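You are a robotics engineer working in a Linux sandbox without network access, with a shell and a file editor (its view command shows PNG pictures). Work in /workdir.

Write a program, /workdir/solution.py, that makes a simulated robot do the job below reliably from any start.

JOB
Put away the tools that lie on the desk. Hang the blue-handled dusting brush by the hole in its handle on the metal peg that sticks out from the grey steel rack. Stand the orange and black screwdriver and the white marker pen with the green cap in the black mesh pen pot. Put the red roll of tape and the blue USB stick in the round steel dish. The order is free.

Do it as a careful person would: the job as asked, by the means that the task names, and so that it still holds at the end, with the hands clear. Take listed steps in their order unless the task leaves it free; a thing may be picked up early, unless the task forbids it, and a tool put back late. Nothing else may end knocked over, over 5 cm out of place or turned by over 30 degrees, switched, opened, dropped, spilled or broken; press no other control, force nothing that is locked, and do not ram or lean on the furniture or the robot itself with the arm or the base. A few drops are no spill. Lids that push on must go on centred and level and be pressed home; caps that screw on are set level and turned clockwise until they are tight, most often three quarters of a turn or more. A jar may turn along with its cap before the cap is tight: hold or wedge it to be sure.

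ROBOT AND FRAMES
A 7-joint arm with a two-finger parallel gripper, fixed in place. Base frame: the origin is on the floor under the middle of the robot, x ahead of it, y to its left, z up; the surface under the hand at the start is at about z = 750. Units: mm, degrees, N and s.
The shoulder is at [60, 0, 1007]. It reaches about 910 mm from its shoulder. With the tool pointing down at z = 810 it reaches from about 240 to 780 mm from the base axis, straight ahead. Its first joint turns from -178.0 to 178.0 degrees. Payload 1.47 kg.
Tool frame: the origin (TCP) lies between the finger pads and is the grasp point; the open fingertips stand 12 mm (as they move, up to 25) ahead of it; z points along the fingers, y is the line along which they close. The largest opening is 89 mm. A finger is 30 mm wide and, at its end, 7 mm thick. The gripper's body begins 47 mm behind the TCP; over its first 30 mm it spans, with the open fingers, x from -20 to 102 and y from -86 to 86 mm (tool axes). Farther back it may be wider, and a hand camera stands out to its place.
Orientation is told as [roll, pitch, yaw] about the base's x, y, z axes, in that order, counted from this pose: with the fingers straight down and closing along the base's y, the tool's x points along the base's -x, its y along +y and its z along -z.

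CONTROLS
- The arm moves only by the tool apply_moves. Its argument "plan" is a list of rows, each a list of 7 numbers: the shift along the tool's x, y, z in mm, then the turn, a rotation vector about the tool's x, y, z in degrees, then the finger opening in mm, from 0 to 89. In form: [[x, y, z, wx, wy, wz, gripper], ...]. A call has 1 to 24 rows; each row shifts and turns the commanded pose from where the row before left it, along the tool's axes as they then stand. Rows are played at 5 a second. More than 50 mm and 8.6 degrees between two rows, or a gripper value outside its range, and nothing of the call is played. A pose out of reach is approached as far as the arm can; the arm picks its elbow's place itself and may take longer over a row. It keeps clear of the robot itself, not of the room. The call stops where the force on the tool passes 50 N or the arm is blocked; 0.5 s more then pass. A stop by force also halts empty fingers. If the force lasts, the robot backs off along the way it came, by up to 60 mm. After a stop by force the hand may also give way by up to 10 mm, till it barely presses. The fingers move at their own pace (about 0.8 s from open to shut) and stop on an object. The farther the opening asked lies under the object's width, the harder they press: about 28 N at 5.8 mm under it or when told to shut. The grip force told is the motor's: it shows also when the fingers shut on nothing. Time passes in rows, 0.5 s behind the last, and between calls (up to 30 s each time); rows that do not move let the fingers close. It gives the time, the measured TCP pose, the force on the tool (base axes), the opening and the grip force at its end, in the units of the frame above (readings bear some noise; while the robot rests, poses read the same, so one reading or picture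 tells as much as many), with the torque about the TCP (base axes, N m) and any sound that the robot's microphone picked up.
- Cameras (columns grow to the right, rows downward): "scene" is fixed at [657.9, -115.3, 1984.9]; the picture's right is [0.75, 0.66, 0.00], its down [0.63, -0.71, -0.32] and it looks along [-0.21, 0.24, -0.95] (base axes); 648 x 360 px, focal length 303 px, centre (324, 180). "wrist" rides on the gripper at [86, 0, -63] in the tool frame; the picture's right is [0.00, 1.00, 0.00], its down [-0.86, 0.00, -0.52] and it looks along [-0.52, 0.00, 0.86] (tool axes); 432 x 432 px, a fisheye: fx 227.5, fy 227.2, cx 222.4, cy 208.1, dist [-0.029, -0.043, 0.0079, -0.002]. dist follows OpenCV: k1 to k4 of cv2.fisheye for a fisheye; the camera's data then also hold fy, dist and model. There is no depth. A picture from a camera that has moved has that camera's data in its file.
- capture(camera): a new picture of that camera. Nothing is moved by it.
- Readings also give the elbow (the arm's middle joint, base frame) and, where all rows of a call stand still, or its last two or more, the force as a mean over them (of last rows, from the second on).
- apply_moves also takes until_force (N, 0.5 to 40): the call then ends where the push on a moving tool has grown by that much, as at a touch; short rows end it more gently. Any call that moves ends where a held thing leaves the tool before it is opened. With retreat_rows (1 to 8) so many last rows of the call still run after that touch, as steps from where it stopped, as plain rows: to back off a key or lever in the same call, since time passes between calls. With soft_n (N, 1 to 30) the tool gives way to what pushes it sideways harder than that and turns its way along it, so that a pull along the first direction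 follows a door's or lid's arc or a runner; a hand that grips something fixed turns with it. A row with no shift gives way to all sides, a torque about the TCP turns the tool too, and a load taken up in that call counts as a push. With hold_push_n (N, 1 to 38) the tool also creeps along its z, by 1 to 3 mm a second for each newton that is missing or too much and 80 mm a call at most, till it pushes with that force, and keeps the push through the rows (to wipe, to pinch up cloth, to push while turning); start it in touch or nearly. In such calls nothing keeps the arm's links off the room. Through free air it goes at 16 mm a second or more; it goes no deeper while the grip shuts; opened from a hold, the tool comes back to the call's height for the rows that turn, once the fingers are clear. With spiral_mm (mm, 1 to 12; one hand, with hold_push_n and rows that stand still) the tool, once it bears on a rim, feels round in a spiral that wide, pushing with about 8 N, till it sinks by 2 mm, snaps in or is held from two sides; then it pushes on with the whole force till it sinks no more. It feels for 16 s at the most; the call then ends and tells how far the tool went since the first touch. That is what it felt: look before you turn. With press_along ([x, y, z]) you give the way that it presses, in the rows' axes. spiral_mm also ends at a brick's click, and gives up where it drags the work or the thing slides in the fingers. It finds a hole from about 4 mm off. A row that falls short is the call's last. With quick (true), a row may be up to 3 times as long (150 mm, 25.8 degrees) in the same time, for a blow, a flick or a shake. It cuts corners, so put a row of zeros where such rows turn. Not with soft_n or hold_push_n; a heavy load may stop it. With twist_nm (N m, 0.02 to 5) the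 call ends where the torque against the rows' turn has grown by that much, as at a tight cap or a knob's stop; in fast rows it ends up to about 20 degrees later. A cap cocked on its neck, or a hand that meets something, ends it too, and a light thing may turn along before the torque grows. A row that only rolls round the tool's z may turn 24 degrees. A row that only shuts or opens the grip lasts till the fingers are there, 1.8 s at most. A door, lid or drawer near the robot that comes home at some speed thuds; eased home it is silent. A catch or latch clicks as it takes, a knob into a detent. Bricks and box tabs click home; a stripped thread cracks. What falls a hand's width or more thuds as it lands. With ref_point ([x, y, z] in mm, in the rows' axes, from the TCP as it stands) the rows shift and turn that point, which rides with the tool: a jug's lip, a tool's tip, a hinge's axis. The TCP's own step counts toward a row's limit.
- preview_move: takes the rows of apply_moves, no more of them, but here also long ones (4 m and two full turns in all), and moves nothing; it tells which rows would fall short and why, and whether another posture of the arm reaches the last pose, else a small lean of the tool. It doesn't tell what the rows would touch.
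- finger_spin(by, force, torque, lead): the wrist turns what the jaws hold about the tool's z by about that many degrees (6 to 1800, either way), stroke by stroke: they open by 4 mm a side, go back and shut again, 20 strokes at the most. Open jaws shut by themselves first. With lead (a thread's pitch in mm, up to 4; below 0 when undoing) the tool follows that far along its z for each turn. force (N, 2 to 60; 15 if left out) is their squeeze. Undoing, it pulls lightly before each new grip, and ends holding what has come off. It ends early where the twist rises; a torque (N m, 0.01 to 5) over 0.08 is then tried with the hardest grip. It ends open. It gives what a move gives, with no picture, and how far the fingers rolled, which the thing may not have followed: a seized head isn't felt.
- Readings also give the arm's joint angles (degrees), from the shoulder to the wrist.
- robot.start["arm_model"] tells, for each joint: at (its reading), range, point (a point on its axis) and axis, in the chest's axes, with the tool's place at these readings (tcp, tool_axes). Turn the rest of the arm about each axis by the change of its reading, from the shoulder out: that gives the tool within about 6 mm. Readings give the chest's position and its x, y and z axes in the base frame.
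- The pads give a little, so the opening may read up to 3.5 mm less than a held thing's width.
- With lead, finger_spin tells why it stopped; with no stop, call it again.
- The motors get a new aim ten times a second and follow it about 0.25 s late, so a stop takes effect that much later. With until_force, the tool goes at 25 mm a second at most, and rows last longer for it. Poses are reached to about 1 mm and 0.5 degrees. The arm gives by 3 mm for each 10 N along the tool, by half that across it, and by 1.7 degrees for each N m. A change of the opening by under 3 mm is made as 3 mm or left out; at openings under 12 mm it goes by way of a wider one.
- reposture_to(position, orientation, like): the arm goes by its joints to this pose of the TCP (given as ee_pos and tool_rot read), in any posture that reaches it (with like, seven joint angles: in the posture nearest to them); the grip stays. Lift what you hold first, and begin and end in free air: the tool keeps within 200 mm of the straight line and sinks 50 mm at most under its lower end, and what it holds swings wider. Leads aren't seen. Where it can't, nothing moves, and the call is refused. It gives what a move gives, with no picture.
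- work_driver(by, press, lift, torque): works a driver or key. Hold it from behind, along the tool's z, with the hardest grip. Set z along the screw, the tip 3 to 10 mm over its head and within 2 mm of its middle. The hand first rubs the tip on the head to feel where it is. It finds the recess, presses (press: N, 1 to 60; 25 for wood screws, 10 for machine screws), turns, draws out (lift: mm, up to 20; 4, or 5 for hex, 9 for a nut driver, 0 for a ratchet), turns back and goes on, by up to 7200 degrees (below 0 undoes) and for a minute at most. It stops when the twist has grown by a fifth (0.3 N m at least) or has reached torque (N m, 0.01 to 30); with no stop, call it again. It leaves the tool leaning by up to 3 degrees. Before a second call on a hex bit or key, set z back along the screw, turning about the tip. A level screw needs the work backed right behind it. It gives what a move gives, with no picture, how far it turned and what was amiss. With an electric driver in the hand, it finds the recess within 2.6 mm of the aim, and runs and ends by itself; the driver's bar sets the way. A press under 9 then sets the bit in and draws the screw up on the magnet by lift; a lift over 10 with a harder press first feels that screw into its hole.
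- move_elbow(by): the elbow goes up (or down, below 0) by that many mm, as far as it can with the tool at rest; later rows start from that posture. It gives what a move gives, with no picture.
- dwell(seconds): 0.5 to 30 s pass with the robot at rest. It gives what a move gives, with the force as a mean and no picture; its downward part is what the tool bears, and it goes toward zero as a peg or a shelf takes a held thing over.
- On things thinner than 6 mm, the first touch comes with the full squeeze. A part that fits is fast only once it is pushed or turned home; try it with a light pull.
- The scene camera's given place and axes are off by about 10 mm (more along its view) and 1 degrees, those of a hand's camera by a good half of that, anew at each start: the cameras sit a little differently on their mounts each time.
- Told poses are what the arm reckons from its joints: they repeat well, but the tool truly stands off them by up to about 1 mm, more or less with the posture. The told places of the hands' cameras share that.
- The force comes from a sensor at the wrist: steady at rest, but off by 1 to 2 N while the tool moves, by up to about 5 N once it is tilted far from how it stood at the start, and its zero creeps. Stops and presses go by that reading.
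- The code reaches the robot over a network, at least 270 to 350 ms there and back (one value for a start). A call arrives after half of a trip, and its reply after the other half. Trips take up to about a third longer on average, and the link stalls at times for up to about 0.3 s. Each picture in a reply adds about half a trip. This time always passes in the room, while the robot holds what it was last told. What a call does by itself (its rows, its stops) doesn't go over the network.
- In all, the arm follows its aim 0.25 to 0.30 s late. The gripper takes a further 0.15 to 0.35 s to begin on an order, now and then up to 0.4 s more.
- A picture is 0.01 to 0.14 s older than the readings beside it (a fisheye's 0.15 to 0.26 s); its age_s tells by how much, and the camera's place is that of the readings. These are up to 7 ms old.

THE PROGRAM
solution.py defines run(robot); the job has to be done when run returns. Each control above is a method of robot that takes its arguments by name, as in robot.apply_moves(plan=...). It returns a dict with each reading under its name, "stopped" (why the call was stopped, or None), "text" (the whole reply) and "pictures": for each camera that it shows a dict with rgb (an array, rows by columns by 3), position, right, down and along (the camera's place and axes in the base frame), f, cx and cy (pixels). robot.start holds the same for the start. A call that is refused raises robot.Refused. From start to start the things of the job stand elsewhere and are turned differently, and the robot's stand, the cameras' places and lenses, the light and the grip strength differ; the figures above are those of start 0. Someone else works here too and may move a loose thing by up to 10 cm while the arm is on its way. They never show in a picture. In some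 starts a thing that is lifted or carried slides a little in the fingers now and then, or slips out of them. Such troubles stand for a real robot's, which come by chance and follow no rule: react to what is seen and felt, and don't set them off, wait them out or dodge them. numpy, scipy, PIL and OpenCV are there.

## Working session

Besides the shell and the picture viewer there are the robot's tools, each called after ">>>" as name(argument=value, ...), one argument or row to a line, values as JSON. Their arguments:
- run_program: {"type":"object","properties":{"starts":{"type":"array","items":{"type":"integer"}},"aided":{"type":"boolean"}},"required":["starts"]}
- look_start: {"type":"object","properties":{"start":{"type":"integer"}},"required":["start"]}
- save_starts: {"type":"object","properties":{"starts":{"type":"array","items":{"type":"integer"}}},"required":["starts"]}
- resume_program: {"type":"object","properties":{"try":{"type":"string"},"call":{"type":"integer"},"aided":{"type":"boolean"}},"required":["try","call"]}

Start 0 reads:
time: 0.0
ee_pos: [282.3, 150.9, 1281.7]
tool_rot: [0.0, -0.1, 0.2]
contact_force: [0.0, 0.0, 0.0]
torque: [0.0, 0.0, 0.0]
grip_width: 88.7
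finger_force: 0.0
joint angles: [58.4, -25.1, -13.5, 85.1, -6.6, 119.2, -137.2]
elbow: [29.9, -72.9, 1293.9]
chest position: [0.1, 0.0, 1007.0]
chest axes: [[1.0, 0.0004, 0.0], [-0.0004, 1.0, 0.0], [0.0, 0.0, 1.0]]
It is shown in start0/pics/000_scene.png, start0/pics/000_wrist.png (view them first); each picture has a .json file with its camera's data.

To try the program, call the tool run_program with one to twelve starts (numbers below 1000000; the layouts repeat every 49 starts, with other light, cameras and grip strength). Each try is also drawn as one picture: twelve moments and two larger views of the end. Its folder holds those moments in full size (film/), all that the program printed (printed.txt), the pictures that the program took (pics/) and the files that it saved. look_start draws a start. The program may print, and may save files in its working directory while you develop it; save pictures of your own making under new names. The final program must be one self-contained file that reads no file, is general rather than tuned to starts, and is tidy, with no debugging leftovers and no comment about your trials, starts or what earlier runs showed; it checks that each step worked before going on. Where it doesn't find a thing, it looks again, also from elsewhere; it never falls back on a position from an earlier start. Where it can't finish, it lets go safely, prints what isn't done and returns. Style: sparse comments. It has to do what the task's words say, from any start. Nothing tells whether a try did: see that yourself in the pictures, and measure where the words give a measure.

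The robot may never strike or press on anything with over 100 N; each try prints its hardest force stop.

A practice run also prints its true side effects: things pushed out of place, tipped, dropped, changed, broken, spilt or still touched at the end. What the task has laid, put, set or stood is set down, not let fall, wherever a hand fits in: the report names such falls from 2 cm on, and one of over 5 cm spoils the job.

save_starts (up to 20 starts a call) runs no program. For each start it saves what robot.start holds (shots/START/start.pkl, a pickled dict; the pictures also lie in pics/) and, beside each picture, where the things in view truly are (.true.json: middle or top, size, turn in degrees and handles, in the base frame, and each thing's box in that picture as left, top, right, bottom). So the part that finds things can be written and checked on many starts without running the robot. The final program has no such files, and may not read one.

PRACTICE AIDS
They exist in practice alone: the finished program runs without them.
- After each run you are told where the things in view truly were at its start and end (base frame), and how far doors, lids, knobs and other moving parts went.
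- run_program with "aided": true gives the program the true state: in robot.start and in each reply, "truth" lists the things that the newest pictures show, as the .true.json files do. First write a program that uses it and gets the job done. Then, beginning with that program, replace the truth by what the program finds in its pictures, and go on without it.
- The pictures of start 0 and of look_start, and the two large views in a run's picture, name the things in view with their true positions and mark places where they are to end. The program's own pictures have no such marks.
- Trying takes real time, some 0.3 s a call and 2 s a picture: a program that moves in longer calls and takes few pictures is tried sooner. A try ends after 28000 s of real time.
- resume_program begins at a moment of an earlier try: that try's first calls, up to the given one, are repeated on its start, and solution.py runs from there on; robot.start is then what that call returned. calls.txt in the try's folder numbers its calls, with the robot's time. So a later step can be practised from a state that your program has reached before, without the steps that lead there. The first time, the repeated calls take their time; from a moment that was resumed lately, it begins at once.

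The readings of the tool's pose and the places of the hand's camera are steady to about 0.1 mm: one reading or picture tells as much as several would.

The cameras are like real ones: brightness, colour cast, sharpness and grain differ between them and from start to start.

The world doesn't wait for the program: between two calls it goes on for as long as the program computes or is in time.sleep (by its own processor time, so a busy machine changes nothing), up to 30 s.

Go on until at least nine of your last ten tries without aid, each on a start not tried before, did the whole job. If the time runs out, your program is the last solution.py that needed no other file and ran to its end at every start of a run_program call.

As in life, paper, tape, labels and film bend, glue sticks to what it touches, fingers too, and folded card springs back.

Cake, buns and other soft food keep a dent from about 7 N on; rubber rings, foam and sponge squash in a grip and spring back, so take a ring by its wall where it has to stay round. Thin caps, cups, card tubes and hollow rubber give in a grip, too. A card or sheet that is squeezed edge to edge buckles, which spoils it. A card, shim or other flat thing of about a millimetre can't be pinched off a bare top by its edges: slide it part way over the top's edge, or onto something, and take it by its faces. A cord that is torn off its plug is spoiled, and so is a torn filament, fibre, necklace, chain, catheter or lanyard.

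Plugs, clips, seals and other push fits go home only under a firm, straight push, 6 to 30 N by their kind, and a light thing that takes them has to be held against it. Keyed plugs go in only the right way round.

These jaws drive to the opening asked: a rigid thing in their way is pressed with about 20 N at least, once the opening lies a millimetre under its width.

```bash
cd /workdir; ls -laR . | head -50; cat start0/pics/*.json; nproc; free -g; python3 -c "import cv2, scipy, numpy; print(cv2.__version__, scipy.__version__, numpy.__version__)"; pip list 2>/dev/null
```

```text
.:
total 16
drwxr-xr-x  4 agent agent 4096 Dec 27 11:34 .
drwxr-xr-x 22 root  root  4096 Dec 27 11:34 ..
drwxr-xr-x  2 agent agent 4096 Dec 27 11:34 pics
drwxr-xr-x  3 agent agent 4096 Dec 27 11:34 start0

./pics:
total 8
drwxr-xr-x 2 agent agent 4096 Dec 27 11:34 .
drwxr-xr-x 4 agent agent 4096 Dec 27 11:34 ..

./start0:
total 12
drwxr-xr-x 3 agent agent 4096 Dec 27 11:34 .
drwxr-xr-x 4 agent agent 4096 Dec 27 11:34 ..
drwxr-xr-x 2 agent agent 4096 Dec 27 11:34 pics

./start0/pics:
total 696
drwxr-xr-x 2 agent agent   4096 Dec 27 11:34 .
drwxr-xr-x 3 agent agent   4096 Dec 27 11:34 ..
-rw-r--r-- 1 agent agent    196 Jan  1  1970 000_scene.json
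-rw-r--r-- 1 agent agent 389501 Jan  1  1970 000_scene.png
-rw-r--r-- 1 agent agent    267 Jan  1  1970 000_wrist.json
-rw-r--r-- 1 agent agent 299458 Jan  1  1970 000_wrist.png
{"position": [657.9, -115.3, 1984.9], "right": [0.7501, 0.6614, 0.0], "down": [0.6277, -0.7119, -0.3151], "along": [-0.2084, 0.2364, -0.9491], "f": 303.4, "cx": 324.0, "cy": 180.0, "age_s": 0.105}{"position": [196.3, 150.5, 1346.2], "right": [-0.0032, 1.0, 0.0008], "down": [0.8541, 0.0023, 0.5201], "along": [0.5201, 0.0023, -0.8541], "f": 227.5, "cx": 222.4, "cy": 208.1, "fy": 227.2, "dist": [-0.029, -0.043, 0.0079, -0.002], "model": "fisheye", "age_s": 0.23}2
               total        used        free      shared  buff/cache   available
Mem:               3           0           3           0           0           3
Swap:              0           0           0
4.12.0 1.16.1 2.3.5
```

View /workdir/start0/pics/000_scene.png

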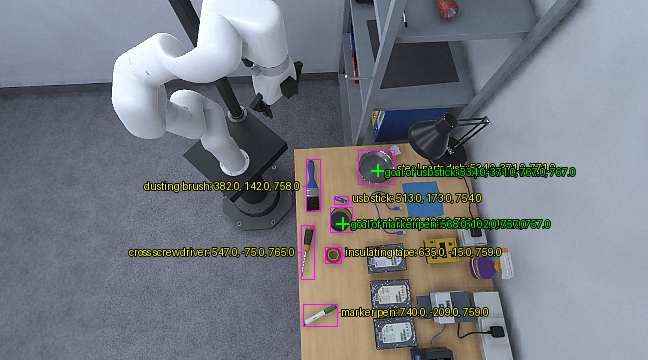

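View /workdir/start0/pics/000_wrist.png

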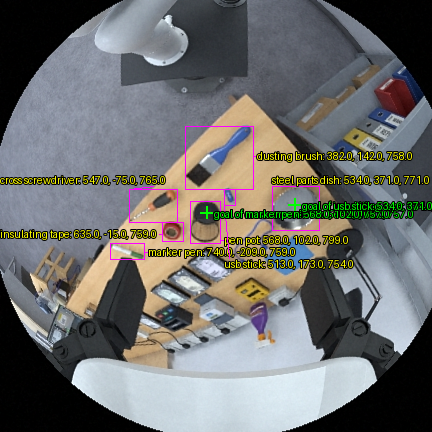

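>>> save_starts(
  starts=[0,1,2,3,4,5,6,7,8,9,10,11,12,13,14,15,16,17,18,19],
)

```text
shots/0: start.pkl, pics/000_scene.true.json, pics/000_wrist.true.json
shots/1: start.pkl, pics/000_scene.true.json, pics/000_wrist.true.json
shots/2: start.pkl, pics/000_scene.true.json, pics/000_wrist.true.json
shots/3: start.pkl, pics/000_scene.true.json, pics/000_wrist.true.json
shots/4: start.pkl, pics/000_scene.true.json, pics/000_wrist.true.json
shots/5: start.pkl, pics/000_scene.true.json, pics/000_wrist.true.json
shots/6: start.pkl, pics/000_scene.true.json, pics/000_wrist.true.json
shots/7: start.pkl, pics/000_scene.true.json, pics/000_wrist.true.json
shots/8: start.pkl, pics/000_scene.true.json, pics/000_wrist.true.json
shots/9: start.pkl, pics/000_scene.true.json, pics/000_wrist.true.json
shots/10: start.pkl, pics/000_scene.true.json, pics/000_wrist.true.json
shots/11: start.pkl, pics/000_scene.true.json, pics/000_wrist.true.json
shots/12: start.pkl, pics/000_scene.true.json, pics/000_wrist.true.json
shots/13: start.pkl, pics/000_scene.true.json, pics/000_wrist.true.json
shots/14: start.pkl, pics/000_scene.true.json, pics/000_wrist.true.json
shots/15: start.pkl, pics/000_scene.true.json, pics/000_wrist.true.json
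shots/16: start.pkl, pics/000_scene.true.json, pics/000_wrist.true.json
shots/17: start.pkl, pics/000_scene.true.json, pics/000_wrist.true.json
shots/18: start.pkl, pics/000_scene.true.json, pics/000_wrist.true.json
shots/19: start.pkl, pics/000_scene.true.json, pics/000_wrist.true.json
```

>>> look_start(
  start=1,
)

```text
time: 0.0
ee_pos: [291.9, 132.0, 1304.6]
tool_rot: [0.0, 0.0, 0.1]
contact_force: [0.0, 0.0, 0.0]
torque: [0.0, 0.0, 0.0]
grip_width: 88.7
finger_force: 0.1
joint angles: [62.5, -22.5, -18.4, 77.3, -8.4, 123.9, -139.3]
elbow: [44.0, -65.9, 1297.0]
chest position: [-0.0, -0.0, 1007.0]
chest axes: [[1.0, 0.0004, 0.0], [-0.0004, 1.0, 0.0], [0.0, 0.0, 1.0]]
pictures: runs/002_start1/pics/000_scene.png, runs/002_start1/pics/000_wrist.png
```

```bash
cd /workdir; ls -R shots/0 runs; cat shots/0/pics/*.true.json; python3 -c "
import pickle
d=pickle.load(open('shots/0/start.pkl','rb'))
for k,v in d.items():
    if k=='pictures':
        for c,p in v.items(): print(c,{a:(b if a!='rgb' else b.shape) for a,b in p.items()})
    else: print(k,v)
"
```

```text
runs:
002_start1

runs/002_start1:
pics

runs/002_start1/pics:
000_scene.json
000_scene.png
000_wrist.json
000_wrist.png

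shots/0:
pics
start.pkl

shots/0/pics:
000_scene.json
000_scene.png
000_scene.true.json
000_wrist.json
000_wrist.png
000_wrist.true.json
{"time_s": 0.0, "things": [{"name": "dusting brush", "centre": [382.0, 142.0, 758.0], "size": [220.0, 51.0, 17.0], "yaw": -45.0, "tilt": 0, "foot_top_z": [750.0, 767.0], "handles": [[336.0, 187.0, 758.0]], "box": [306, 159, 320, 211]}, {"name": "rack peg", "top": [332.0, 446.0, 1124.0], "size": [20.0, 80.0], "yaw": -45.0}, {"name": "cross screwdriver", "centre": [547.0, -75.0, 765.0], "size": [204.0, 34.0, 31.0], "yaw": -57.0, "tilt": 0, "foot_top_z": [750.0, 781.0], "handles": [[516.0, -28.0, 765.0]], "box": [301, 225, 314, 279]}, {"name": "pen pot", "centre": [568.0, 102.0, 799.0], "size": [80.0, 80.0, 98.0], "yaw": -159.0, "tilt": 0, "foot_top_z": [750.0, 848.0], "box": [330, 207, 352, 232]}, {"name": "marker pen", "centre": [740.0, -209.0, 759.0], "size": [135.0, 20.0, 18.0], "yaw": 69.0, "tilt": 0, "foot_top_z": [750.0, 768.0], "box": [303, 304, 337, 326]}, {"name": "insulating tape", "centre": [635.0, -15.0, 759.0], "size": [62.0, 62.0, 19.0], "yaw": 80.0, "tilt": 0, "foot_top_z": [750.0, 769.0], "box": [325, 247, 341, 263]}, {"name": "steel parts dish", "centre": [534.0, 371.0, 771.0], "size": [150.0, 146.0, 42.0], "yaw": -45.0, "tilt": 0, "foot_top_z": [750.0, 792.0], "box": [358, 150, 394, 184]}, {"name": "usb stick", "centre": [513.0, 173.0, 754.0], "size": [58.0, 18.0, 9.0], "yaw": 22.0, "tilt": 0, "foot_top_z": [750.0, 759.0], "box": [334, 196, 348, 204]}]}{"time_s": 0.0, "things": [{"name": "dusting brush", "centre": [382.0, 142.0, 758.0], "size": [220.0, 51.0, 17.0], "yaw": -45.0, "tilt": 0, "foot_top_z": [750.0, 767.0], "handles": [[336.0, 187.0, 758.0]], "box": [185, 126, 253, 189]}, {"name": "rack peg", "top": [332.0, 446.0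, 1124.0], "size": [20.0, 80.0], "yaw": -45.0}, {"name": "cross screwdriver", "centre": [547.0, -75.0, 765.0], "size": [204.0, 34.0, 31.0], "yaw": -57.0, "tilt": 0, "foot_top_z": [750.0, 781.0], "handles": [[516.0, -28.0, 765.0]], "box": [129, 189, 177, 222]}, {"name": "pen pot", "centre": [568.0, 102.0, 799.0], "size": [80.0, 80.0, 98.0], "yaw": -159.0, "tilt": 0, "foot_top_z": [750.0, 848.0], "box": [190, 201, 220, 243]}, {"name": "marker pen", "centre": [740.0, -209.0, 759.0], "size": [135.0, 20.0, 18.0], "yaw": 69.0, "tilt": 0, "foot_top_z": [750.0, 768.0], "box": [110, 243, 144, 259]}, {"name": "insulating tape", "centre": [635.0, -15.0, 759.0], "size": [62.0, 62.0, 19.0], "yaw": 80.0, "tilt": 0, "foot_top_z": [750.0, 769.0], "box": [162, 222, 183, 241]}, {"name": "steel parts dish", "centre": [534.0, 371.0, 771.0], "size": [150.0, 146.0, 42.0], "yaw": -45.0, "tilt": 0, "foot_top_z": [750.0, 792.0], "box": [272, 186, 319, 230]}, {"name": "usb stick", "centre": [513.0, 173.0, 754.0], "size": [58.0, 18.0, 9.0], "yaw": 22.0, "tilt": 0, "foot_top_z": [750.0, 759.0], "box": [224, 189, 235, 205]}]}stopped None
text time: 0.0
ee_pos: [282.3, 150.9, 1281.7]
tool_rot: [0.0, -0.1, 0.2]
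contact_force: [0.0, 0.0, 0.0]
torque: [0.0, 0.0, 0.0]
grip_width: 88.7
finger_force: 0.0
joint angles: [58.4, -25.1, -13.5, 85.1, -6.6, 119.2, -137.2]
elbow: [29.9, -72.9, 1293.9]
chest position: [0.1, 0.0, 1007.0]
chest axes: [[1.0, 0.0004, 0.0], [-0.0004, 1.0, 0.0], [0.0, 0.0, 1.0]]
time 0.0
ee_pos [282.3, 150.9, 1281.7]
tool_rot [0.0, -0.1, 0.2]
contact_force [0.0, 0.0, 0.0]
torque [0.0, 0.0, 0.0]
grip_width 88.7
finger_force 0.0
joint angles [58.4, -25.1, -13.5, 85.1, -6.6, 119.2, -137.2]
elbow [29.9, -72.9, 1293.9]
chest position [0.1, 0.0, 1007.0]
chest axes [[1.0, 0.0004, 0.0], [-0.0004, 1.0, 0.0], [0.0, 0.0, 1.0]]
scene {'position': array([ 657.9, -115.3, 1984.9]), 'right': array([0.7501, 0.6614, 0.    ]), 'down': array([ 0.6277, -0.7119, -0.3151]), 'along': array([-0.2084,  0.2364, -0.9491]), 'f': 303.4, 'cx': 324.0, 'cy': 180.0, 'age_s': 0.105, 'rgb': (360, 648, 3)}
wrist {'position': array([ 196.3,  150.5, 1346.2]), 'right': array([-3.2e-03,  1.0e+00,  8.0e-04]), 'down': array([0.8541, 0.0023, 0.5201]), 'along': array([ 0.5201,  0.0023, -0.8541]), 'f': 227.5, 'cx': 222.4, 'cy': 208.1, 'fy': 227.2, 'dist': array([-0.029 , -0.043 ,  0.0079, -0.002 ]), 'model': 'fisheye', 'age_s': 0.23, 'rgb': (432, 432, 3)}
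arm_model {'at': [58.44, -25.08, -13.46, 85.06, -6.56, 119.24, -137.18], 'range': [[-175.0, 175.0], [-116.0, 118.0], [-175.0, 175.0], [-3.0, 181.0], [-175.0, 175.0], [-95.0, 178.0], [-175.0, 175.0]], 'point': [[60.0, 0.0, 0.0], [60.0, 0.0, 0.0], [-5.0, -105.8, 265.4], [29.6, -72.8, 287.0], [226.5, 99.0, 521.6], [226.5, 99.0, 521.6], [282.2, 150.7, 424.6]], 'axis': [[0.0, 0.0, 1.0], [-0.8521, 0.5234, 0.0], [-0.2219, -0.3612, 0.9057], [-0.7183, 0.6887, 0.0987], [0.6378, 0.5953, 0.4888], [-0.6819, 0.7315, -0.0011], [0.001, -0.0005, -1.0]], 'slides': [False, False, False, False, False, False, False], 'tcp': [282.3, 150.7, 274.8], 'tool_axes': [[-1.0, -0.003, -0.001], [-0.003, 1.0, -0.0005], [0.001, -0.0005, -1.0]]}
```

View /workdir/runs/002_start1/pics/000_scene.png

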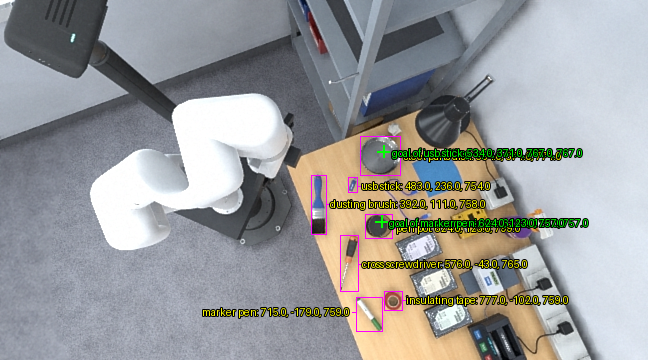

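>>> save_starts(
  starts=[20,21,22,23,24,25,26,27,28,29,30,31,32,33,34,35,36,37,38,39],
)

```text
shots/20: start.pkl, pics/000_scene.true.json, pics/000_wrist.true.json
shots/21: start.pkl, pics/000_scene.true.json, pics/000_wrist.true.json
shots/22: start.pkl, pics/000_scene.true.json, pics/000_wrist.true.json
shots/23: start.pkl, pics/000_scene.true.json, pics/000_wrist.true.json
shots/24: start.pkl, pics/000_scene.true.json, pics/000_wrist.true.json
shots/25: start.pkl, pics/000_scene.true.json, pics/000_wrist.true.json
shots/26: start.pkl, pics/000_scene.true.json, pics/000_wrist.true.json
shots/27: start.pkl, pics/000_scene.true.json, pics/000_wrist.true.json
shots/28: start.pkl, pics/000_scene.true.json, pics/000_wrist.true.json
shots/29: start.pkl, pics/000_scene.true.json, pics/000_wrist.true.json
shots/30: start.pkl, pics/000_scene.true.json, pics/000_wrist.true.json
shots/31: start.pkl, pics/000_scene.true.json, pics/000_wrist.true.json
shots/32: start.pkl, pics/000_scene.true.json, pics/000_wrist.true.json
shots/33: start.pkl, pics/000_scene.true.json, pics/000_wrist.true.json
shots/34: start.pkl, pics/000_scene.true.json, pics/000_wrist.true.json
shots/35: start.pkl, pics/000_scene.true.json, pics/000_wrist.true.json
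shots/36: start.pkl, pics/000_scene.true.json, pics/000_wrist.true.json
shots/37: start.pkl, pics/000_scene.true.json, pics/000_wrist.true.json
shots/38: start.pkl, pics/000_scene.true.json, pics/000_wrist.true.json
shots/39: start.pkl, pics/000_scene.true.json, pics/000_wrist.true.json
```

```bash
cd /workdir; cat > tab.py <<'E'
import json,pickle,sys
import numpy as np
for s in range(40):
    d=pickle.load(open(f'shots/{s}/start.pkl','rb'))
    T={}
    for c in('scene','wrist'):
        for t in json.load(open(f'shots/{s}/pics/000_{c}.true.json'))['things']: T[t['name']]=t
    def f(n):
        if n not in T: return n[:5]+' --'
        t=T[n]; p=t.get('centre',t.get('top'))
        return f"{n[:5]} {p[0]:.0f},{p[1]:.0f},{p[2]:.0f}/{t['yaw']:.0f}"
    print(s,np.round(d['ee_pos']).astype(int),' | '.join(f(n) for n in['dusting brush','rack peg','cross screwdriver','pen pot','marker pen','insulating tape','steel parts dish','usb stick']))
sz={}
for s in range(40):
    for c in('scene','wrist'):
        for t in json.load(open(f'shots/{s}/pics/000_{c}.true.json'))['things']: sz.setdefault(t['name'],set()).add(tuple(t['size']))
print(sz)
for s in range(40):
    d=pickle.load(open(f'shots/{s}/start.pkl','rb'))
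    p=d['pictures']['scene'];w=d['pictures']['wrist']
    print(s,p['position'],p['along'],p['f'],p['rgb'].shape,w['f'],w['cx'],w['cy'],w['dist'],w['rgb'].shape,np.round(w['position']-d['ee_pos'],1),d['chest position'])
E
python3 tab.py
```

```text
0 [ 282  151 1282] dusti 382,142,758/-45 | rack  332,446,1124/-45 | cross 547,-75,765/-57 | pen p 568,102,799/-159 | marke 740,-209,759/69 | insul 635,-15,759/80 | steel 534,371,771/-45 | usb s 513,173,754/22
1 [ 292  132 1305] dusti 392,111,758/-66 | rack  332,446,1124/-45 | cross 576,-43,765/-81 | pen p 624,123,799/-161 | marke 715,-179,759/-29 | insul 777,-102,759/-88 | steel 534,371,771/-45 | usb s 483,236,754/90
2 [ 305 -100 1314] dusti 370,-220,758/-90 | rack  550,30,1124/-90 | cross 404,-498,765/89 | pen p 500,-356,799/-65 | marke 453,-581,759/83 | insul 520,-500,759/-90 | steel 640,-165,771/-90 | usb s 467,-144,754/178
3 [ 317  -48 1279] dusti 439,154,758/-43 | rack  403,446,1124/-45 | cross 640,-82,765/154 | pen p 704,138,799/-98 | marke 733,-5,759/84 | insul 786,-152,759/54 | steel 604,371,771/-45 | usb s 554,238,754/103
4 [ 412   41 1250] dusti 434,-186,758/-79 | rack  600,80,1124/-90 | cross 450,-422,765/100 | pen p 587,-248,799/94 | marke 544,-647,759/73 | insul 439,-576,759/-89 | steel 690,-115,771/-90 | usb s 518,-126,754/-102
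5 [ 293 -130 1294] dusti 405,229,758/-60 | rack  368,481,1124/-45 | cross 661,-67,765/-103 | pen p 604,143,799/-125 | marke 799,-106,759/-139 | insul 721,85,759/-45 | steel 569,407,771/-45 | usb s 542,234,754/-32
6 [ 309  -84 1271] dusti 380,233,758/-109 | rack  368,481,1124/-45 | cross 619,-12,765/-46 | pen p 561,164,799/-28 | marke 822,-79,759/-41 | insul 754,42,759/27 | steel 569,407,771/-45 | usb s 503,215,754/-136
7 [ 287  143 1300] dusti 410,232,758/-35 | rack  403,516,1124/-45 | cross 812,-92,765/-86 | pen p 604,196,799/36 | marke 636,2,759/165 | insul 765,80,759/173 | steel 604,442,771/-45 | usb s 568,299,754/-91
8 [ 318  -37 1288] dusti 409,275,758/138 | rack  403,516,1124/-45 | cross 709,-44,765/139 | pen p 722,125,799/-30 | marke 521,67,759/-41 | insul 784,0,759/133 | steel 604,442,771/-45 | usb s 499,289,754/178
9 [ 254  298 1254] dusti 351,301,758/-53 | rack  332,516,1124/-45 | cross 477,93,765/142 | pen p 621,210,799/-67 | marke 806,-76,759/88 | insul 748,38,759/164 | steel 534,442,771/-45 | usb s 532,259,754/-93
10 [  90  381 1238] dusti 129,424,758/-39 | rack  156,693,1124/-45 | cross 416,179,765/73 | pen p 380,395,799/88 | marke 538,53,759/-66 | insul 651,108,759/123 | steel 357,619,771/-45 | usb s 202,475,754/-2
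11 [ 288  141 1272] dusti 382,212,758/-45 | rack  332,516,1124/-45 | cross 610,-34,765/118 | pen p 539,211,799/43 | marke 607,157,759/-123 | insul 721,21,759/68 | steel 534,442,771/-45 | usb s 450,282,754/102
12 [ 349 -178 1239] dusti 366,-141,758/-88 | rack  550,80,1124/-90 | cross 348,-415,765/-61 | pen p 488,-298,799/35 | marke 445,-650,759/-43 | insul 479,-504,759/124 | steel 640,-115,771/-90 | usb s 442,-149,754/-48
13 [ 398  262 1193] dusti 371,257,758/122 | rack  332,516,1124/-45 | cross 635,-64,765/-45 | pen p 569,127,799/-139 | marke 788,-40,759/41 | insul 655,35,759/-105 | steel 534,442,771/-45 | usb s 538,233,754/128
14 [ 231  222 1287] dusti 488,177,758/-45 | rack  438,481,1124/-45 | cross 643,-35,765/122 | pen p 607,200,799/-33 | marke 825,-34,759/-12 | insul 671,108,759/-134 | steel 640,407,771/-45 | usb s 492,239,754/-45
15 [ 368   85 1257] dusti 383,-101,758/-175 | rack  550,80,1124/-90 | cross 449,-341,765/89 | pen p 531,-340,799/-15 | marke 455,-567,759/-138 | insul 333,-375,759/-3 | steel 640,-115,771/-90 | usb s 398,-273,754/115
16 [ 321  -11 1318] dusti 477,203,758/-45 | rack  368,481,1124/-45 | cross 679,-107,765/147 | pen p 653,152,799/-124 | marke 774,33,759/-52 | insul 561,-2,759/-52 | steel 569,407,771/-45 | usb s 560,248,754/-161
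17 [ 373   79 1221] dusti 341,308,758/-153 | rack  332,516,1124/-45 | cross 543,37,765/119 | pen p 577,215,799/-94 | marke 670,-116,759/89 | insul 793,-45,759/-35 | steel 534,442,771/-45 | usb s 474,276,754/-45
18 [ 155  280 1307] dusti 370,200,758/-35 | rack  332,446,1124/-45 | cross 559,-49,765/-45 | pen p 616,145,799/-110 | marke 690,29,759/-65 | insul 747,-106,759/136 | steel 534,371,771/-45 | usb s 487,250,754/-151
19 [ 389   46 1224] dusti 396,284,758/-147 | rack  368,481,1124/-45 | cross 689,-150,765/132 | pen p 544,35,799/-122 | marke 615,184,759/149 | insul 827,-82,759/52 | steel 569,407,771/-45 | usb s 494,207,754/57
20 [ 177  371 1242] dusti 401,151,758/-55 | rack  368,481,1124/-45 | cross 709,-107,765/-130 | pen p 595,137,799/-20 | marke 725,70,759/165 | insul 627,-44,759/111 | steel 569,407,771/-45 | usb s 493,202,754/-7
21 [ 303  106 1277] dusti 376,180,758/-50 | rack  332,516,1124/-45 | cross 636,-89,765/143 | pen p 554,223,799/127 | marke 512,44,759/-94 | insul 658,136,759/-88 | steel 534,442,771/-45 | usb s 412,313,754/-171
22 [ 318  -33 1285] dusti 452,183,758/-68 | rack  403,516,1124/-45 | cross 752,-21,765/-124 | pen p 664,248,799/-16 | marke 791,-86,759/53 | insul 702,110,759/-142 | steel 604,442,771/-45 | usb s 523,351,754/18
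23 [ 382  238 1194] dusti 164,429,758/156 | rack  155,693,1124/-45 | cross 414,210,765/143 | pen p 444,325,799/-152 | marke 612,72,759/-6 | insul 534,237,759/29 | steel 357,619,771/-45 | usb s 242,530,754/95
24 [ 383  -84 1238] dusti 463,271,758/133 | rack  403,516,1124/-45 | cross 668,156,765/-136 | pen p 651,250,799/-46 | marke 767,-62,759/-137 | insul 682,-31,759/153 | steel 605,442,771/-45 | usb s 499,365,754/40
25 [ 387  257 1244] dusti 96,405,758/134 | rack  85,693,1124/-45 | cross 366,119,765/-37 | pen p 358,406,799/59 | marke 431,197,759/-19 | insul 571,121,759/167 | steel 286,619,771/-45 | usb s 232,482,754/44
26 [ 235  217 1274] dusti 421,287,758/-43 | rack  403,516,1124/-45 | cross 640,35,765/130 | pen p 660,179,799/-167 | marke 757,-98,759/63 | insul 849,-1,759/-69 | steel 604,442,771/-45 | usb s 546,319,754/-12
27 [ 437 -162 1217] dusti 370,251,758/-49 | rack  368,481,1124/-45 | cross 756,-132,765/-105 | pen p 632,-51,799/142 | marke 573,37,759/48 | insul 682,53,759/-144 | steel 569,407,771/-45 | usb s 527,174,754/-65
28 [ 287  142 1310] dusti 419,262,758/39 | rack  403,516,1124/-45 | cross 677,-42,765/-53 | pen p 658,245,799/-98 | marke 832,-39,759/-100 | insul 594,102,759/41 | steel 604,442,771/-45 | usb s 521,227,754/-99
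29 [ 350  109 1270] dusti 452,260,758/-45 | rack  403,516,1124/-45 | cross 629,21,765/-45 | pen p 643,166,799/-57 | marke 744,79,759/19 | insul 791,-60,759/-78 | steel 604,442,771/-45 | usb s 548,328,754/121
30 [ 399   60 1240] dusti 578,241,758/41 | rack  403,516,1124/-45 | cross 631,-30,765/136 | pen p 624,159,799/-46 | marke 750,60,759/22 | insul 856,18,759/-146 | steel 605,442,771/-45 | usb s 517,374,754/-72
31 [ 364 -174 1260] dusti 402,146,758/-48 | rack  332,446,1124/-45 | cross 562,-16,765/137 | pen p 524,175,799/-49 | marke 762,-81,759/109 | insul 724,-192,759/20 | steel 534,371,771/-45 | usb s 416,279,754/-157
32 [ 230  316 1262] dusti 365,314,758/65 | rack  332,516,1124/-45 | cross 551,53,765/136 | pen p 557,205,799/65 | marke 714,-102,759/7 | insul 730,59,759/-33 | steel 534,442,771/-45 | usb s 493,294,754/139
33 [ 172  340 1249] dusti 341,209,758/-30 | rack  297,552,1124/-45 | cross 573,35,765/-41 | pen p 529,266,799/77 | marke 646,43,759/-35 | insul 778,-28,759/60 | steel 498,477,771/-45 | usb s 381,315,754/-157
34 [ 182  412 1194] dusti 387,232,758/-34 | rack  367,552,1124/-45 | cross 656,-46,765/-45 | pen p 573,222,799/-161 | marke 742,42,759/-33 | insul 823,-51,759/-27 | steel 569,478,771/-45 | usb s 482,364,754/115
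35 [ 305  245 1278] dusti 428,139,758/-49 | rack  368,481,1124/-45 | cross 661,-56,765/119 | pen p 630,195,799/-119 | marke 774,-67,759/-43 | insul 746,60,759/-139 | steel 569,407,771/-45 | usb s 472,309,754/159
36 [ 391   13 1215] dusti 247,302,758/140 | rack  226,622,1124/-45 | cross 527,56,765/-58 | pen p 520,308,799/-18 | marke 701,48,759/-88 | insul 563,185,759/-146 | steel 428,548,771/-45 | usb s 384,417,754/-91
37 [ 289  138 1287] dusti 421,213,758/136 | rack  403,446,1124/-45 | cross 594,12,765/137 | pen p 661,110,799/148 | marke 802,-114,759/77 | insul 730,36,759/-42 | steel 604,371,771/-45 | usb s 522,264,754/18
38 [ 307   90 1278] dusti 390,228,758/130 | rack  368,481,1124/-45 | cross 630,-23,765/30 | pen p 601,106,799/-15 | marke 764,-11,759/56 | insul 778,-117,759/82 | steel 569,407,771/-45 | usb s 536,191,754/139
39 [ 296  121 1241] dusti 388,176,758/-32 | rack  368,481,1124/-45 | cross 601,-29,765/-20 | pen p 534,208,799/-152 | marke 770,-128,759/-10 | insul 625,149,759/-143 | steel 569,407,771/-45 | usb s 445,272,754/43
{'dusting brush': {(220.0, 51.0, 17.0)}, 'rack peg': {(20.0, 80.0)}, 'cross screwdriver': {(204.0, 34.0, 31.0)}, 'pen pot': {(80.0, 80.0, 98.0)}, 'marker pen': {(135.0, 20.0, 18.0)}, 'insulating tape': {(62.0, 62.0, 19.0)}, 'steel parts dish': {(150.0, 146.0, 42.0)}, 'usb stick': {(58.0, 18.0, 9.0)}, 'flat screwdriver': {(214.0, 34.0, 31.0)}}
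0 [ 657.9 -115.3 1984.9] [-0.2084  0.2364 -0.9491] 303.4 (360, 648, 3) 227.5 222.4 208.1 [-0.029  -0.043   0.0079 -0.002 ] (432, 432, 3) [-86.   -0.4  64.5] [0.1, 0.0, 1007.0]
1 [ 432.   30. 2020.] [-0.0518  0.1207 -0.9913] 336.7 (360, 648, 3) 227.5 222.4 208.1 [-0.029  -0.043   0.0079 -0.002 ] (432, 432, 3) [-85.8  -0.7  64.8] [-0.0, -0.0, 1007.0]
2 [ 791.2 -320.1 1914. ] [-0.4163  0.1154 -0.9019] 382.9 (360, 648, 3) 227.5 222.4 208.1 [-0.029  -0.043   0.0079 -0.002 ] (432, 432, 3) [-85.7   0.4  64.6] [0.2, -0.0, 1007.1]
3 [ 491.3  201.9 2002.7] [-0.0238 -0.0192 -0.9995] 494.5 (360, 648, 3) 227.5 222.4 208.1 [-0.029  -0.043   0.0079 -0.002 ] (432, 432, 3) [-86.3  -0.9  64.9] [-0.1, 0.0, 1007.0]
4 [ 621.5 -202.3 2020.5] [-0.1397 -0.0055 -0.9902] 494.5 (360, 648, 3) 227.5 222.4 208.1 [-0.029  -0.043   0.0079 -0.002 ] (432, 432, 3) [-85.8   0.2  64.5] [-0.0, 0.1, 1006.9]
5 [ 784.6  -32.6 1927.4] [-0.3767  0.1449 -0.9149] 277.3 (360, 648, 3) 227.5 222.4 208.1 [-0.029  -0.043   0.0079 -0.002 ] (432, 432, 3) [-85.8   0.2  64.5] [0.1, -0.0, 1007.0]
6 [ 884.6  244.1 1937.8] [-0.4465 -0.0542 -0.8932] 322.3 (360, 648, 3) 227.5 222.4 208.1 [-0.029  -0.043   0.0079 -0.002 ] (432, 432, 3) [-86.5  -0.1  64.5] [0.0, -0.0, 1007.0]
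7 [ 700.2  126.4 2018.2] [-0.201   0.1202 -0.9722] 277.3 (360, 648, 3) 227.5 222.4 208.1 [-0.029  -0.043   0.0079 -0.002 ] (432, 432, 3) [-86.7  -0.2  64.3] [-0.0, 0.1, 1006.8]
8 [ 454.5  268.  1980.9] [-6.000e-04 -1.270e-02 -9.999e-01] 494.5 (360, 648, 3) 227.5 222.4 208.1 [-0.029  -0.043   0.0079 -0.002 ] (432, 432, 3) [-86.7  -0.5  64.5] [0.1, -0.1, 1007.0]
9 [ 473.5  332.9 2024.1] [-0.0692 -0.0554 -0.9961] 416.2 (360, 648, 3) 227.5 222.4 208.1 [-0.029  -0.043   0.0079 -0.002 ] (432, 432, 3) [-86.8   0.5  64.8] [0.0, 0.1, 1006.9]
10 [ 394.1  184.9 1973.5] [-0.1431  0.1559 -0.9774] 282.2 (360, 648, 3) 227.5 222.4 208.1 [-0.029  -0.043   0.0079 -0.002 ] (432, 432, 3) [-86.3  -0.3  64.1] [0.1, -0.1, 1007.0]
11 [ 423.3  -46.3 1941.8] [-0.0766  0.2975 -0.9516] 347.6 (360, 648, 3) 227.5 222.4 208.1 [-0.029  -0.043   0.0079 -0.002 ] (432, 432, 3) [-86.8  -0.1  64.6] [-0.1, -0.0, 1007.3]
12 [ 479.1 -659.1 2312.3] [-0.0378  0.3293 -0.9435] 377.5 (360, 648, 3) 227.5 222.4 208.1 [-0.029  -0.043   0.0079 -0.002 ] (432, 432, 3) [-85.9   0.3  64.5] [0.1, -0.1, 1007.1]
13 [ 381.7  400.1 1982.8] [-0.0401 -0.1303 -0.9907] 494.5 (360, 648, 3) 227.5 222.4 208.1 [-0.029  -0.043   0.0079 -0.002 ] (432, 432, 3) [-86.2   0.7  65. ] [-0.1, -0.0, 1007.0]
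14 [ 888.8  275.3 1928.1] [-0.4239 -0.0503 -0.9043] 327.8 (360, 648, 3) 227.5 222.4 208.1 [-0.029  -0.043   0.0079 -0.002 ] (432, 432, 3) [-86.    0.5  64.5] [-0.1, -0.2, 1007.0]
15 [ 288.5 -246.4 1976.1] [ 0.0659  0.1502 -0.9864] 375.5 (360, 648, 3) 227.5 222.4 208.1 [-0.029  -0.043   0.0079 -0.002 ] (432, 432, 3) [-85.8  -0.6  64.6] [0.1, 0.1, 1006.9]
16 [ 733.2  130.8 1972. ] [-0.3288  0.0774 -0.9412] 300.9 (360, 648, 3) 227.5 222.4 208.1 [-0.029  -0.043   0.0079 -0.002 ] (432, 432, 3) [-86.1  -0.2  64.1] [-0.1, 0.0, 1007.1]
17 [ 432.8  341.4 2004.4] [-0.0844 -0.1153 -0.9897] 458.0 (360, 648, 3) 227.5 222.4 208.1 [-0.029  -0.043   0.0079 -0.002 ] (432, 432, 3) [-86.   -0.7  64.6] [0.1, -0.3, 1007.0]
18 [ 632.4  111.  1990.3] [-0.2282  0.0421 -0.9727] 348.8 (360, 648, 3) 227.5 222.4 208.1 [-0.029  -0.043   0.0079 -0.002 ] (432, 432, 3) [-86.1  -0.3  64.5] [0.0, 0.0, 1007.0]
19 [ 726.4  247.4 1991.8] [-0.3149 -0.1051 -0.9433] 377.2 (360, 648, 3) 227.5 222.4 208.1 [-0.029  -0.043   0.0079 -0.002 ] (432, 432, 3) [-85.1   0.   64.9] [-0.0, 0.0, 1007.1]
20 [ 709.3  149.1 1947.9] [-0.2759  0.0465 -0.9601] 357.6 (360, 648, 3) 227.5 222.4 208.1 [-0.029  -0.043   0.0079 -0.002 ] (432, 432, 3) [-86.7  -0.6  64.6] [-0.2, -0.1, 1006.9]
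21 [ 391.5  187.7 1992.6] [-0.0715  0.0979 -0.9926] 274.7 (360, 648, 3) 227.5 222.4 208.1 [-0.029  -0.043   0.0079 -0.002 ] (432, 432, 3) [-85.9  -0.7  64.1] [0.1, -0.1, 1006.9]
22 [ 672.9  226.3 1975.8] [-0.2669  0.0025 -0.9637] 326.7 (360, 648, 3) 227.5 222.4 208.1 [-0.029  -0.043   0.0079 -0.002 ] (432, 432, 3) [-85.7  -0.6  64.4] [0.1, 0.0, 1006.9]
23 [ 661.1  513.  1905.4] [-0.4374 -0.1581 -0.8852] 371.1 (360, 648, 3) 227.5 222.4 208.1 [-0.029  -0.043   0.0079 -0.002 ] (432, 432, 3) [-85.8  -0.3  63.8] [0.0, 0.0, 1007.1]
24 [ 685.7  447.7 1925. ] [-0.2825 -0.2425 -0.9281] 435.3 (360, 648, 3) 227.5 222.4 208.1 [-0.029  -0.043   0.0079 -0.002 ] (432, 432, 3) [-85.8  -0.8  65.1] [0.0, -0.2, 1007.1]
25 [ 513.6  367.4 1943.9] [-0.3359 -0.058  -0.9401] 335.3 (360, 648, 3) 227.5 222.4 208.1 [-0.029  -0.043   0.0079 -0.002 ] (432, 432, 3) [-86.6   0.3  64.4] [0.0, 0.1, 1007.0]
26 [ 595.9  435.4 1978.1] [-0.1403 -0.1589 -0.9773] 465.3 (360, 648, 3) 227.5 222.4 208.1 [-0.029  -0.043   0.0079 -0.002 ] (432, 432, 3) [-86.4  -0.5  64.4] [0.0, 0.0, 1007.0]
27 [ 866.3  299.9 1943.8] [-0.4402 -0.1346 -0.8878] 366.3 (360, 648, 3) 227.5 222.4 208.1 [-0.029  -0.043   0.0079 -0.002 ] (432, 432, 3) [-85.5  -0.6  64.9] [-0.1, 0.1, 1006.9]
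28 [ 626.8   16.3 1986.1] [-0.1657  0.1997 -0.9657] 312.7 (360, 648, 3) 227.5 222.4 208.1 [-0.029  -0.043   0.0079 -0.002 ] (432, 432, 3) [-86.3  -0.4  64.6] [0.1, 0.0, 1007.0]
29 [ 463.   181.2 1999.9] [ 0.0066  0.0616 -0.9981] 365.3 (360, 648, 3) 227.5 222.4 208.1 [-0.029  -0.043   0.0079 -0.002 ] (432, 432, 3) [-85.9  -0.2  64.1] [0.0, -0.1, 1007.1]
30 [ 848.7  422.4 1946.6] [-0.3649 -0.2248 -0.9035] 399.9 (360, 648, 3) 227.5 222.4 208.1 [-0.029  -0.043   0.0079 -0.002 ] (432, 432, 3) [-86.6  -0.1  64.2] [-0.0, -0.1, 1007.0]
31 [ 706.1 -147.4 1950.9] [-0.2809  0.2718 -0.9204] 284.5 (360, 648, 3) 227.5 222.4 208.1 [-0.029  -0.043   0.0079 -0.002 ] (432, 432, 3) [-86.   -0.5  64.4] [0.2, -0.1, 1007.0]
32 [ 580.2  123.7 2013.3] [-0.1285  0.1156 -0.985 ] 333.5 (360, 648, 3) 227.5 222.4 208.1 [-0.029  -0.043   0.0079 -0.002 ] (432, 432, 3) [-86.9   0.5  65.1] [-0.0, 0.3, 1007.1]
33 [ 308.7  184.3 1999.4] [ 0.0648  0.0467 -0.9968] 494.5 (360, 648, 3) 227.5 222.4 208.1 [-0.029  -0.043   0.0079 -0.002 ] (432, 432, 3) [-86.1   0.3  64.1] [0.1, -0.1, 1007.0]
34 [ 583.6 -174.5 1934.3] [-0.1109  0.4143 -0.9034] 324.7 (360, 648, 3) 227.5 222.4 208.1 [-0.029  -0.043   0.0079 -0.002 ] (432, 432, 3) [-86.7   0.3  64.3] [0.1, -0.0, 1007.1]
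35 [ 806.8  -73.2 1922.6] [-0.3242  0.2436 -0.9141] 301.3 (360, 648, 3) 227.5 222.4 208.1 [-0.029  -0.043   0.0079 -0.002 ] (432, 432, 3) [-86.6   0.3  64.8] [0.0, -0.1, 1006.9]
36 [  49.6  356.6 1927.1] [ 0.2159  0.009  -0.9764] 397.2 (360, 648, 3) 227.5 222.4 208.1 [-0.029  -0.043   0.0079 -0.002 ] (432, 432, 3) [-86.5  -0.5  64.7] [0.1, 0.1, 1007.0]
37 [ 629.2  161.4 2003.6] [-0.1877  0.0672 -0.9799] 297.7 (360, 648, 3) 227.5 222.4 208.1 [-0.029  -0.043   0.0079 -0.002 ] (432, 432, 3) [-86.4   0.4  64.7] [0.0, 0.1, 1007.0]
38 [ 909.2  174.2 1936.3] [-0.471  -0.0143 -0.882 ] 324.2 (360, 648, 3) 227.5 222.4 208.1 [-0.029  -0.043   0.0079 -0.002 ] (432, 432, 3) [-85.9  -0.3  64.1] [-0.0, -0.0, 1006.8]
39 [ 880.2   58.3 1938.4] [-0.3983  0.157  -0.9037] 282.6 (360, 648, 3) 227.5 222.4 208.1 [-0.029  -0.043   0.0079 -0.002 ] (432, 432, 3) [-86.6  -0.1  64.5] [-0.1, 0.0, 1007.1]
```

```bash
cd /workdir; mkdir -p v; cat > mont.py <<'E'
import pickle,cv2,numpy as np
ims=[pickle.load(open(f'shots/{s}/start.pkl','rb'))['pictures'] for s in range(40)]
a=np.vstack([np.hstack([ims[r*3+c]['scene']['rgb'] for c in range(3)]) for r in range(4)])
cv2.imwrite('v/m_scene.png',a[...,::-1])
a=np.vstack([np.hstack([ims[r*4+c]['wrist']['rgb'] for c in range(4)]) for r in range(3)])
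cv2.imwrite('v/m_wrist.png',a[...,::-1])
E
python3 mont.py
```

```text
(no output)
```

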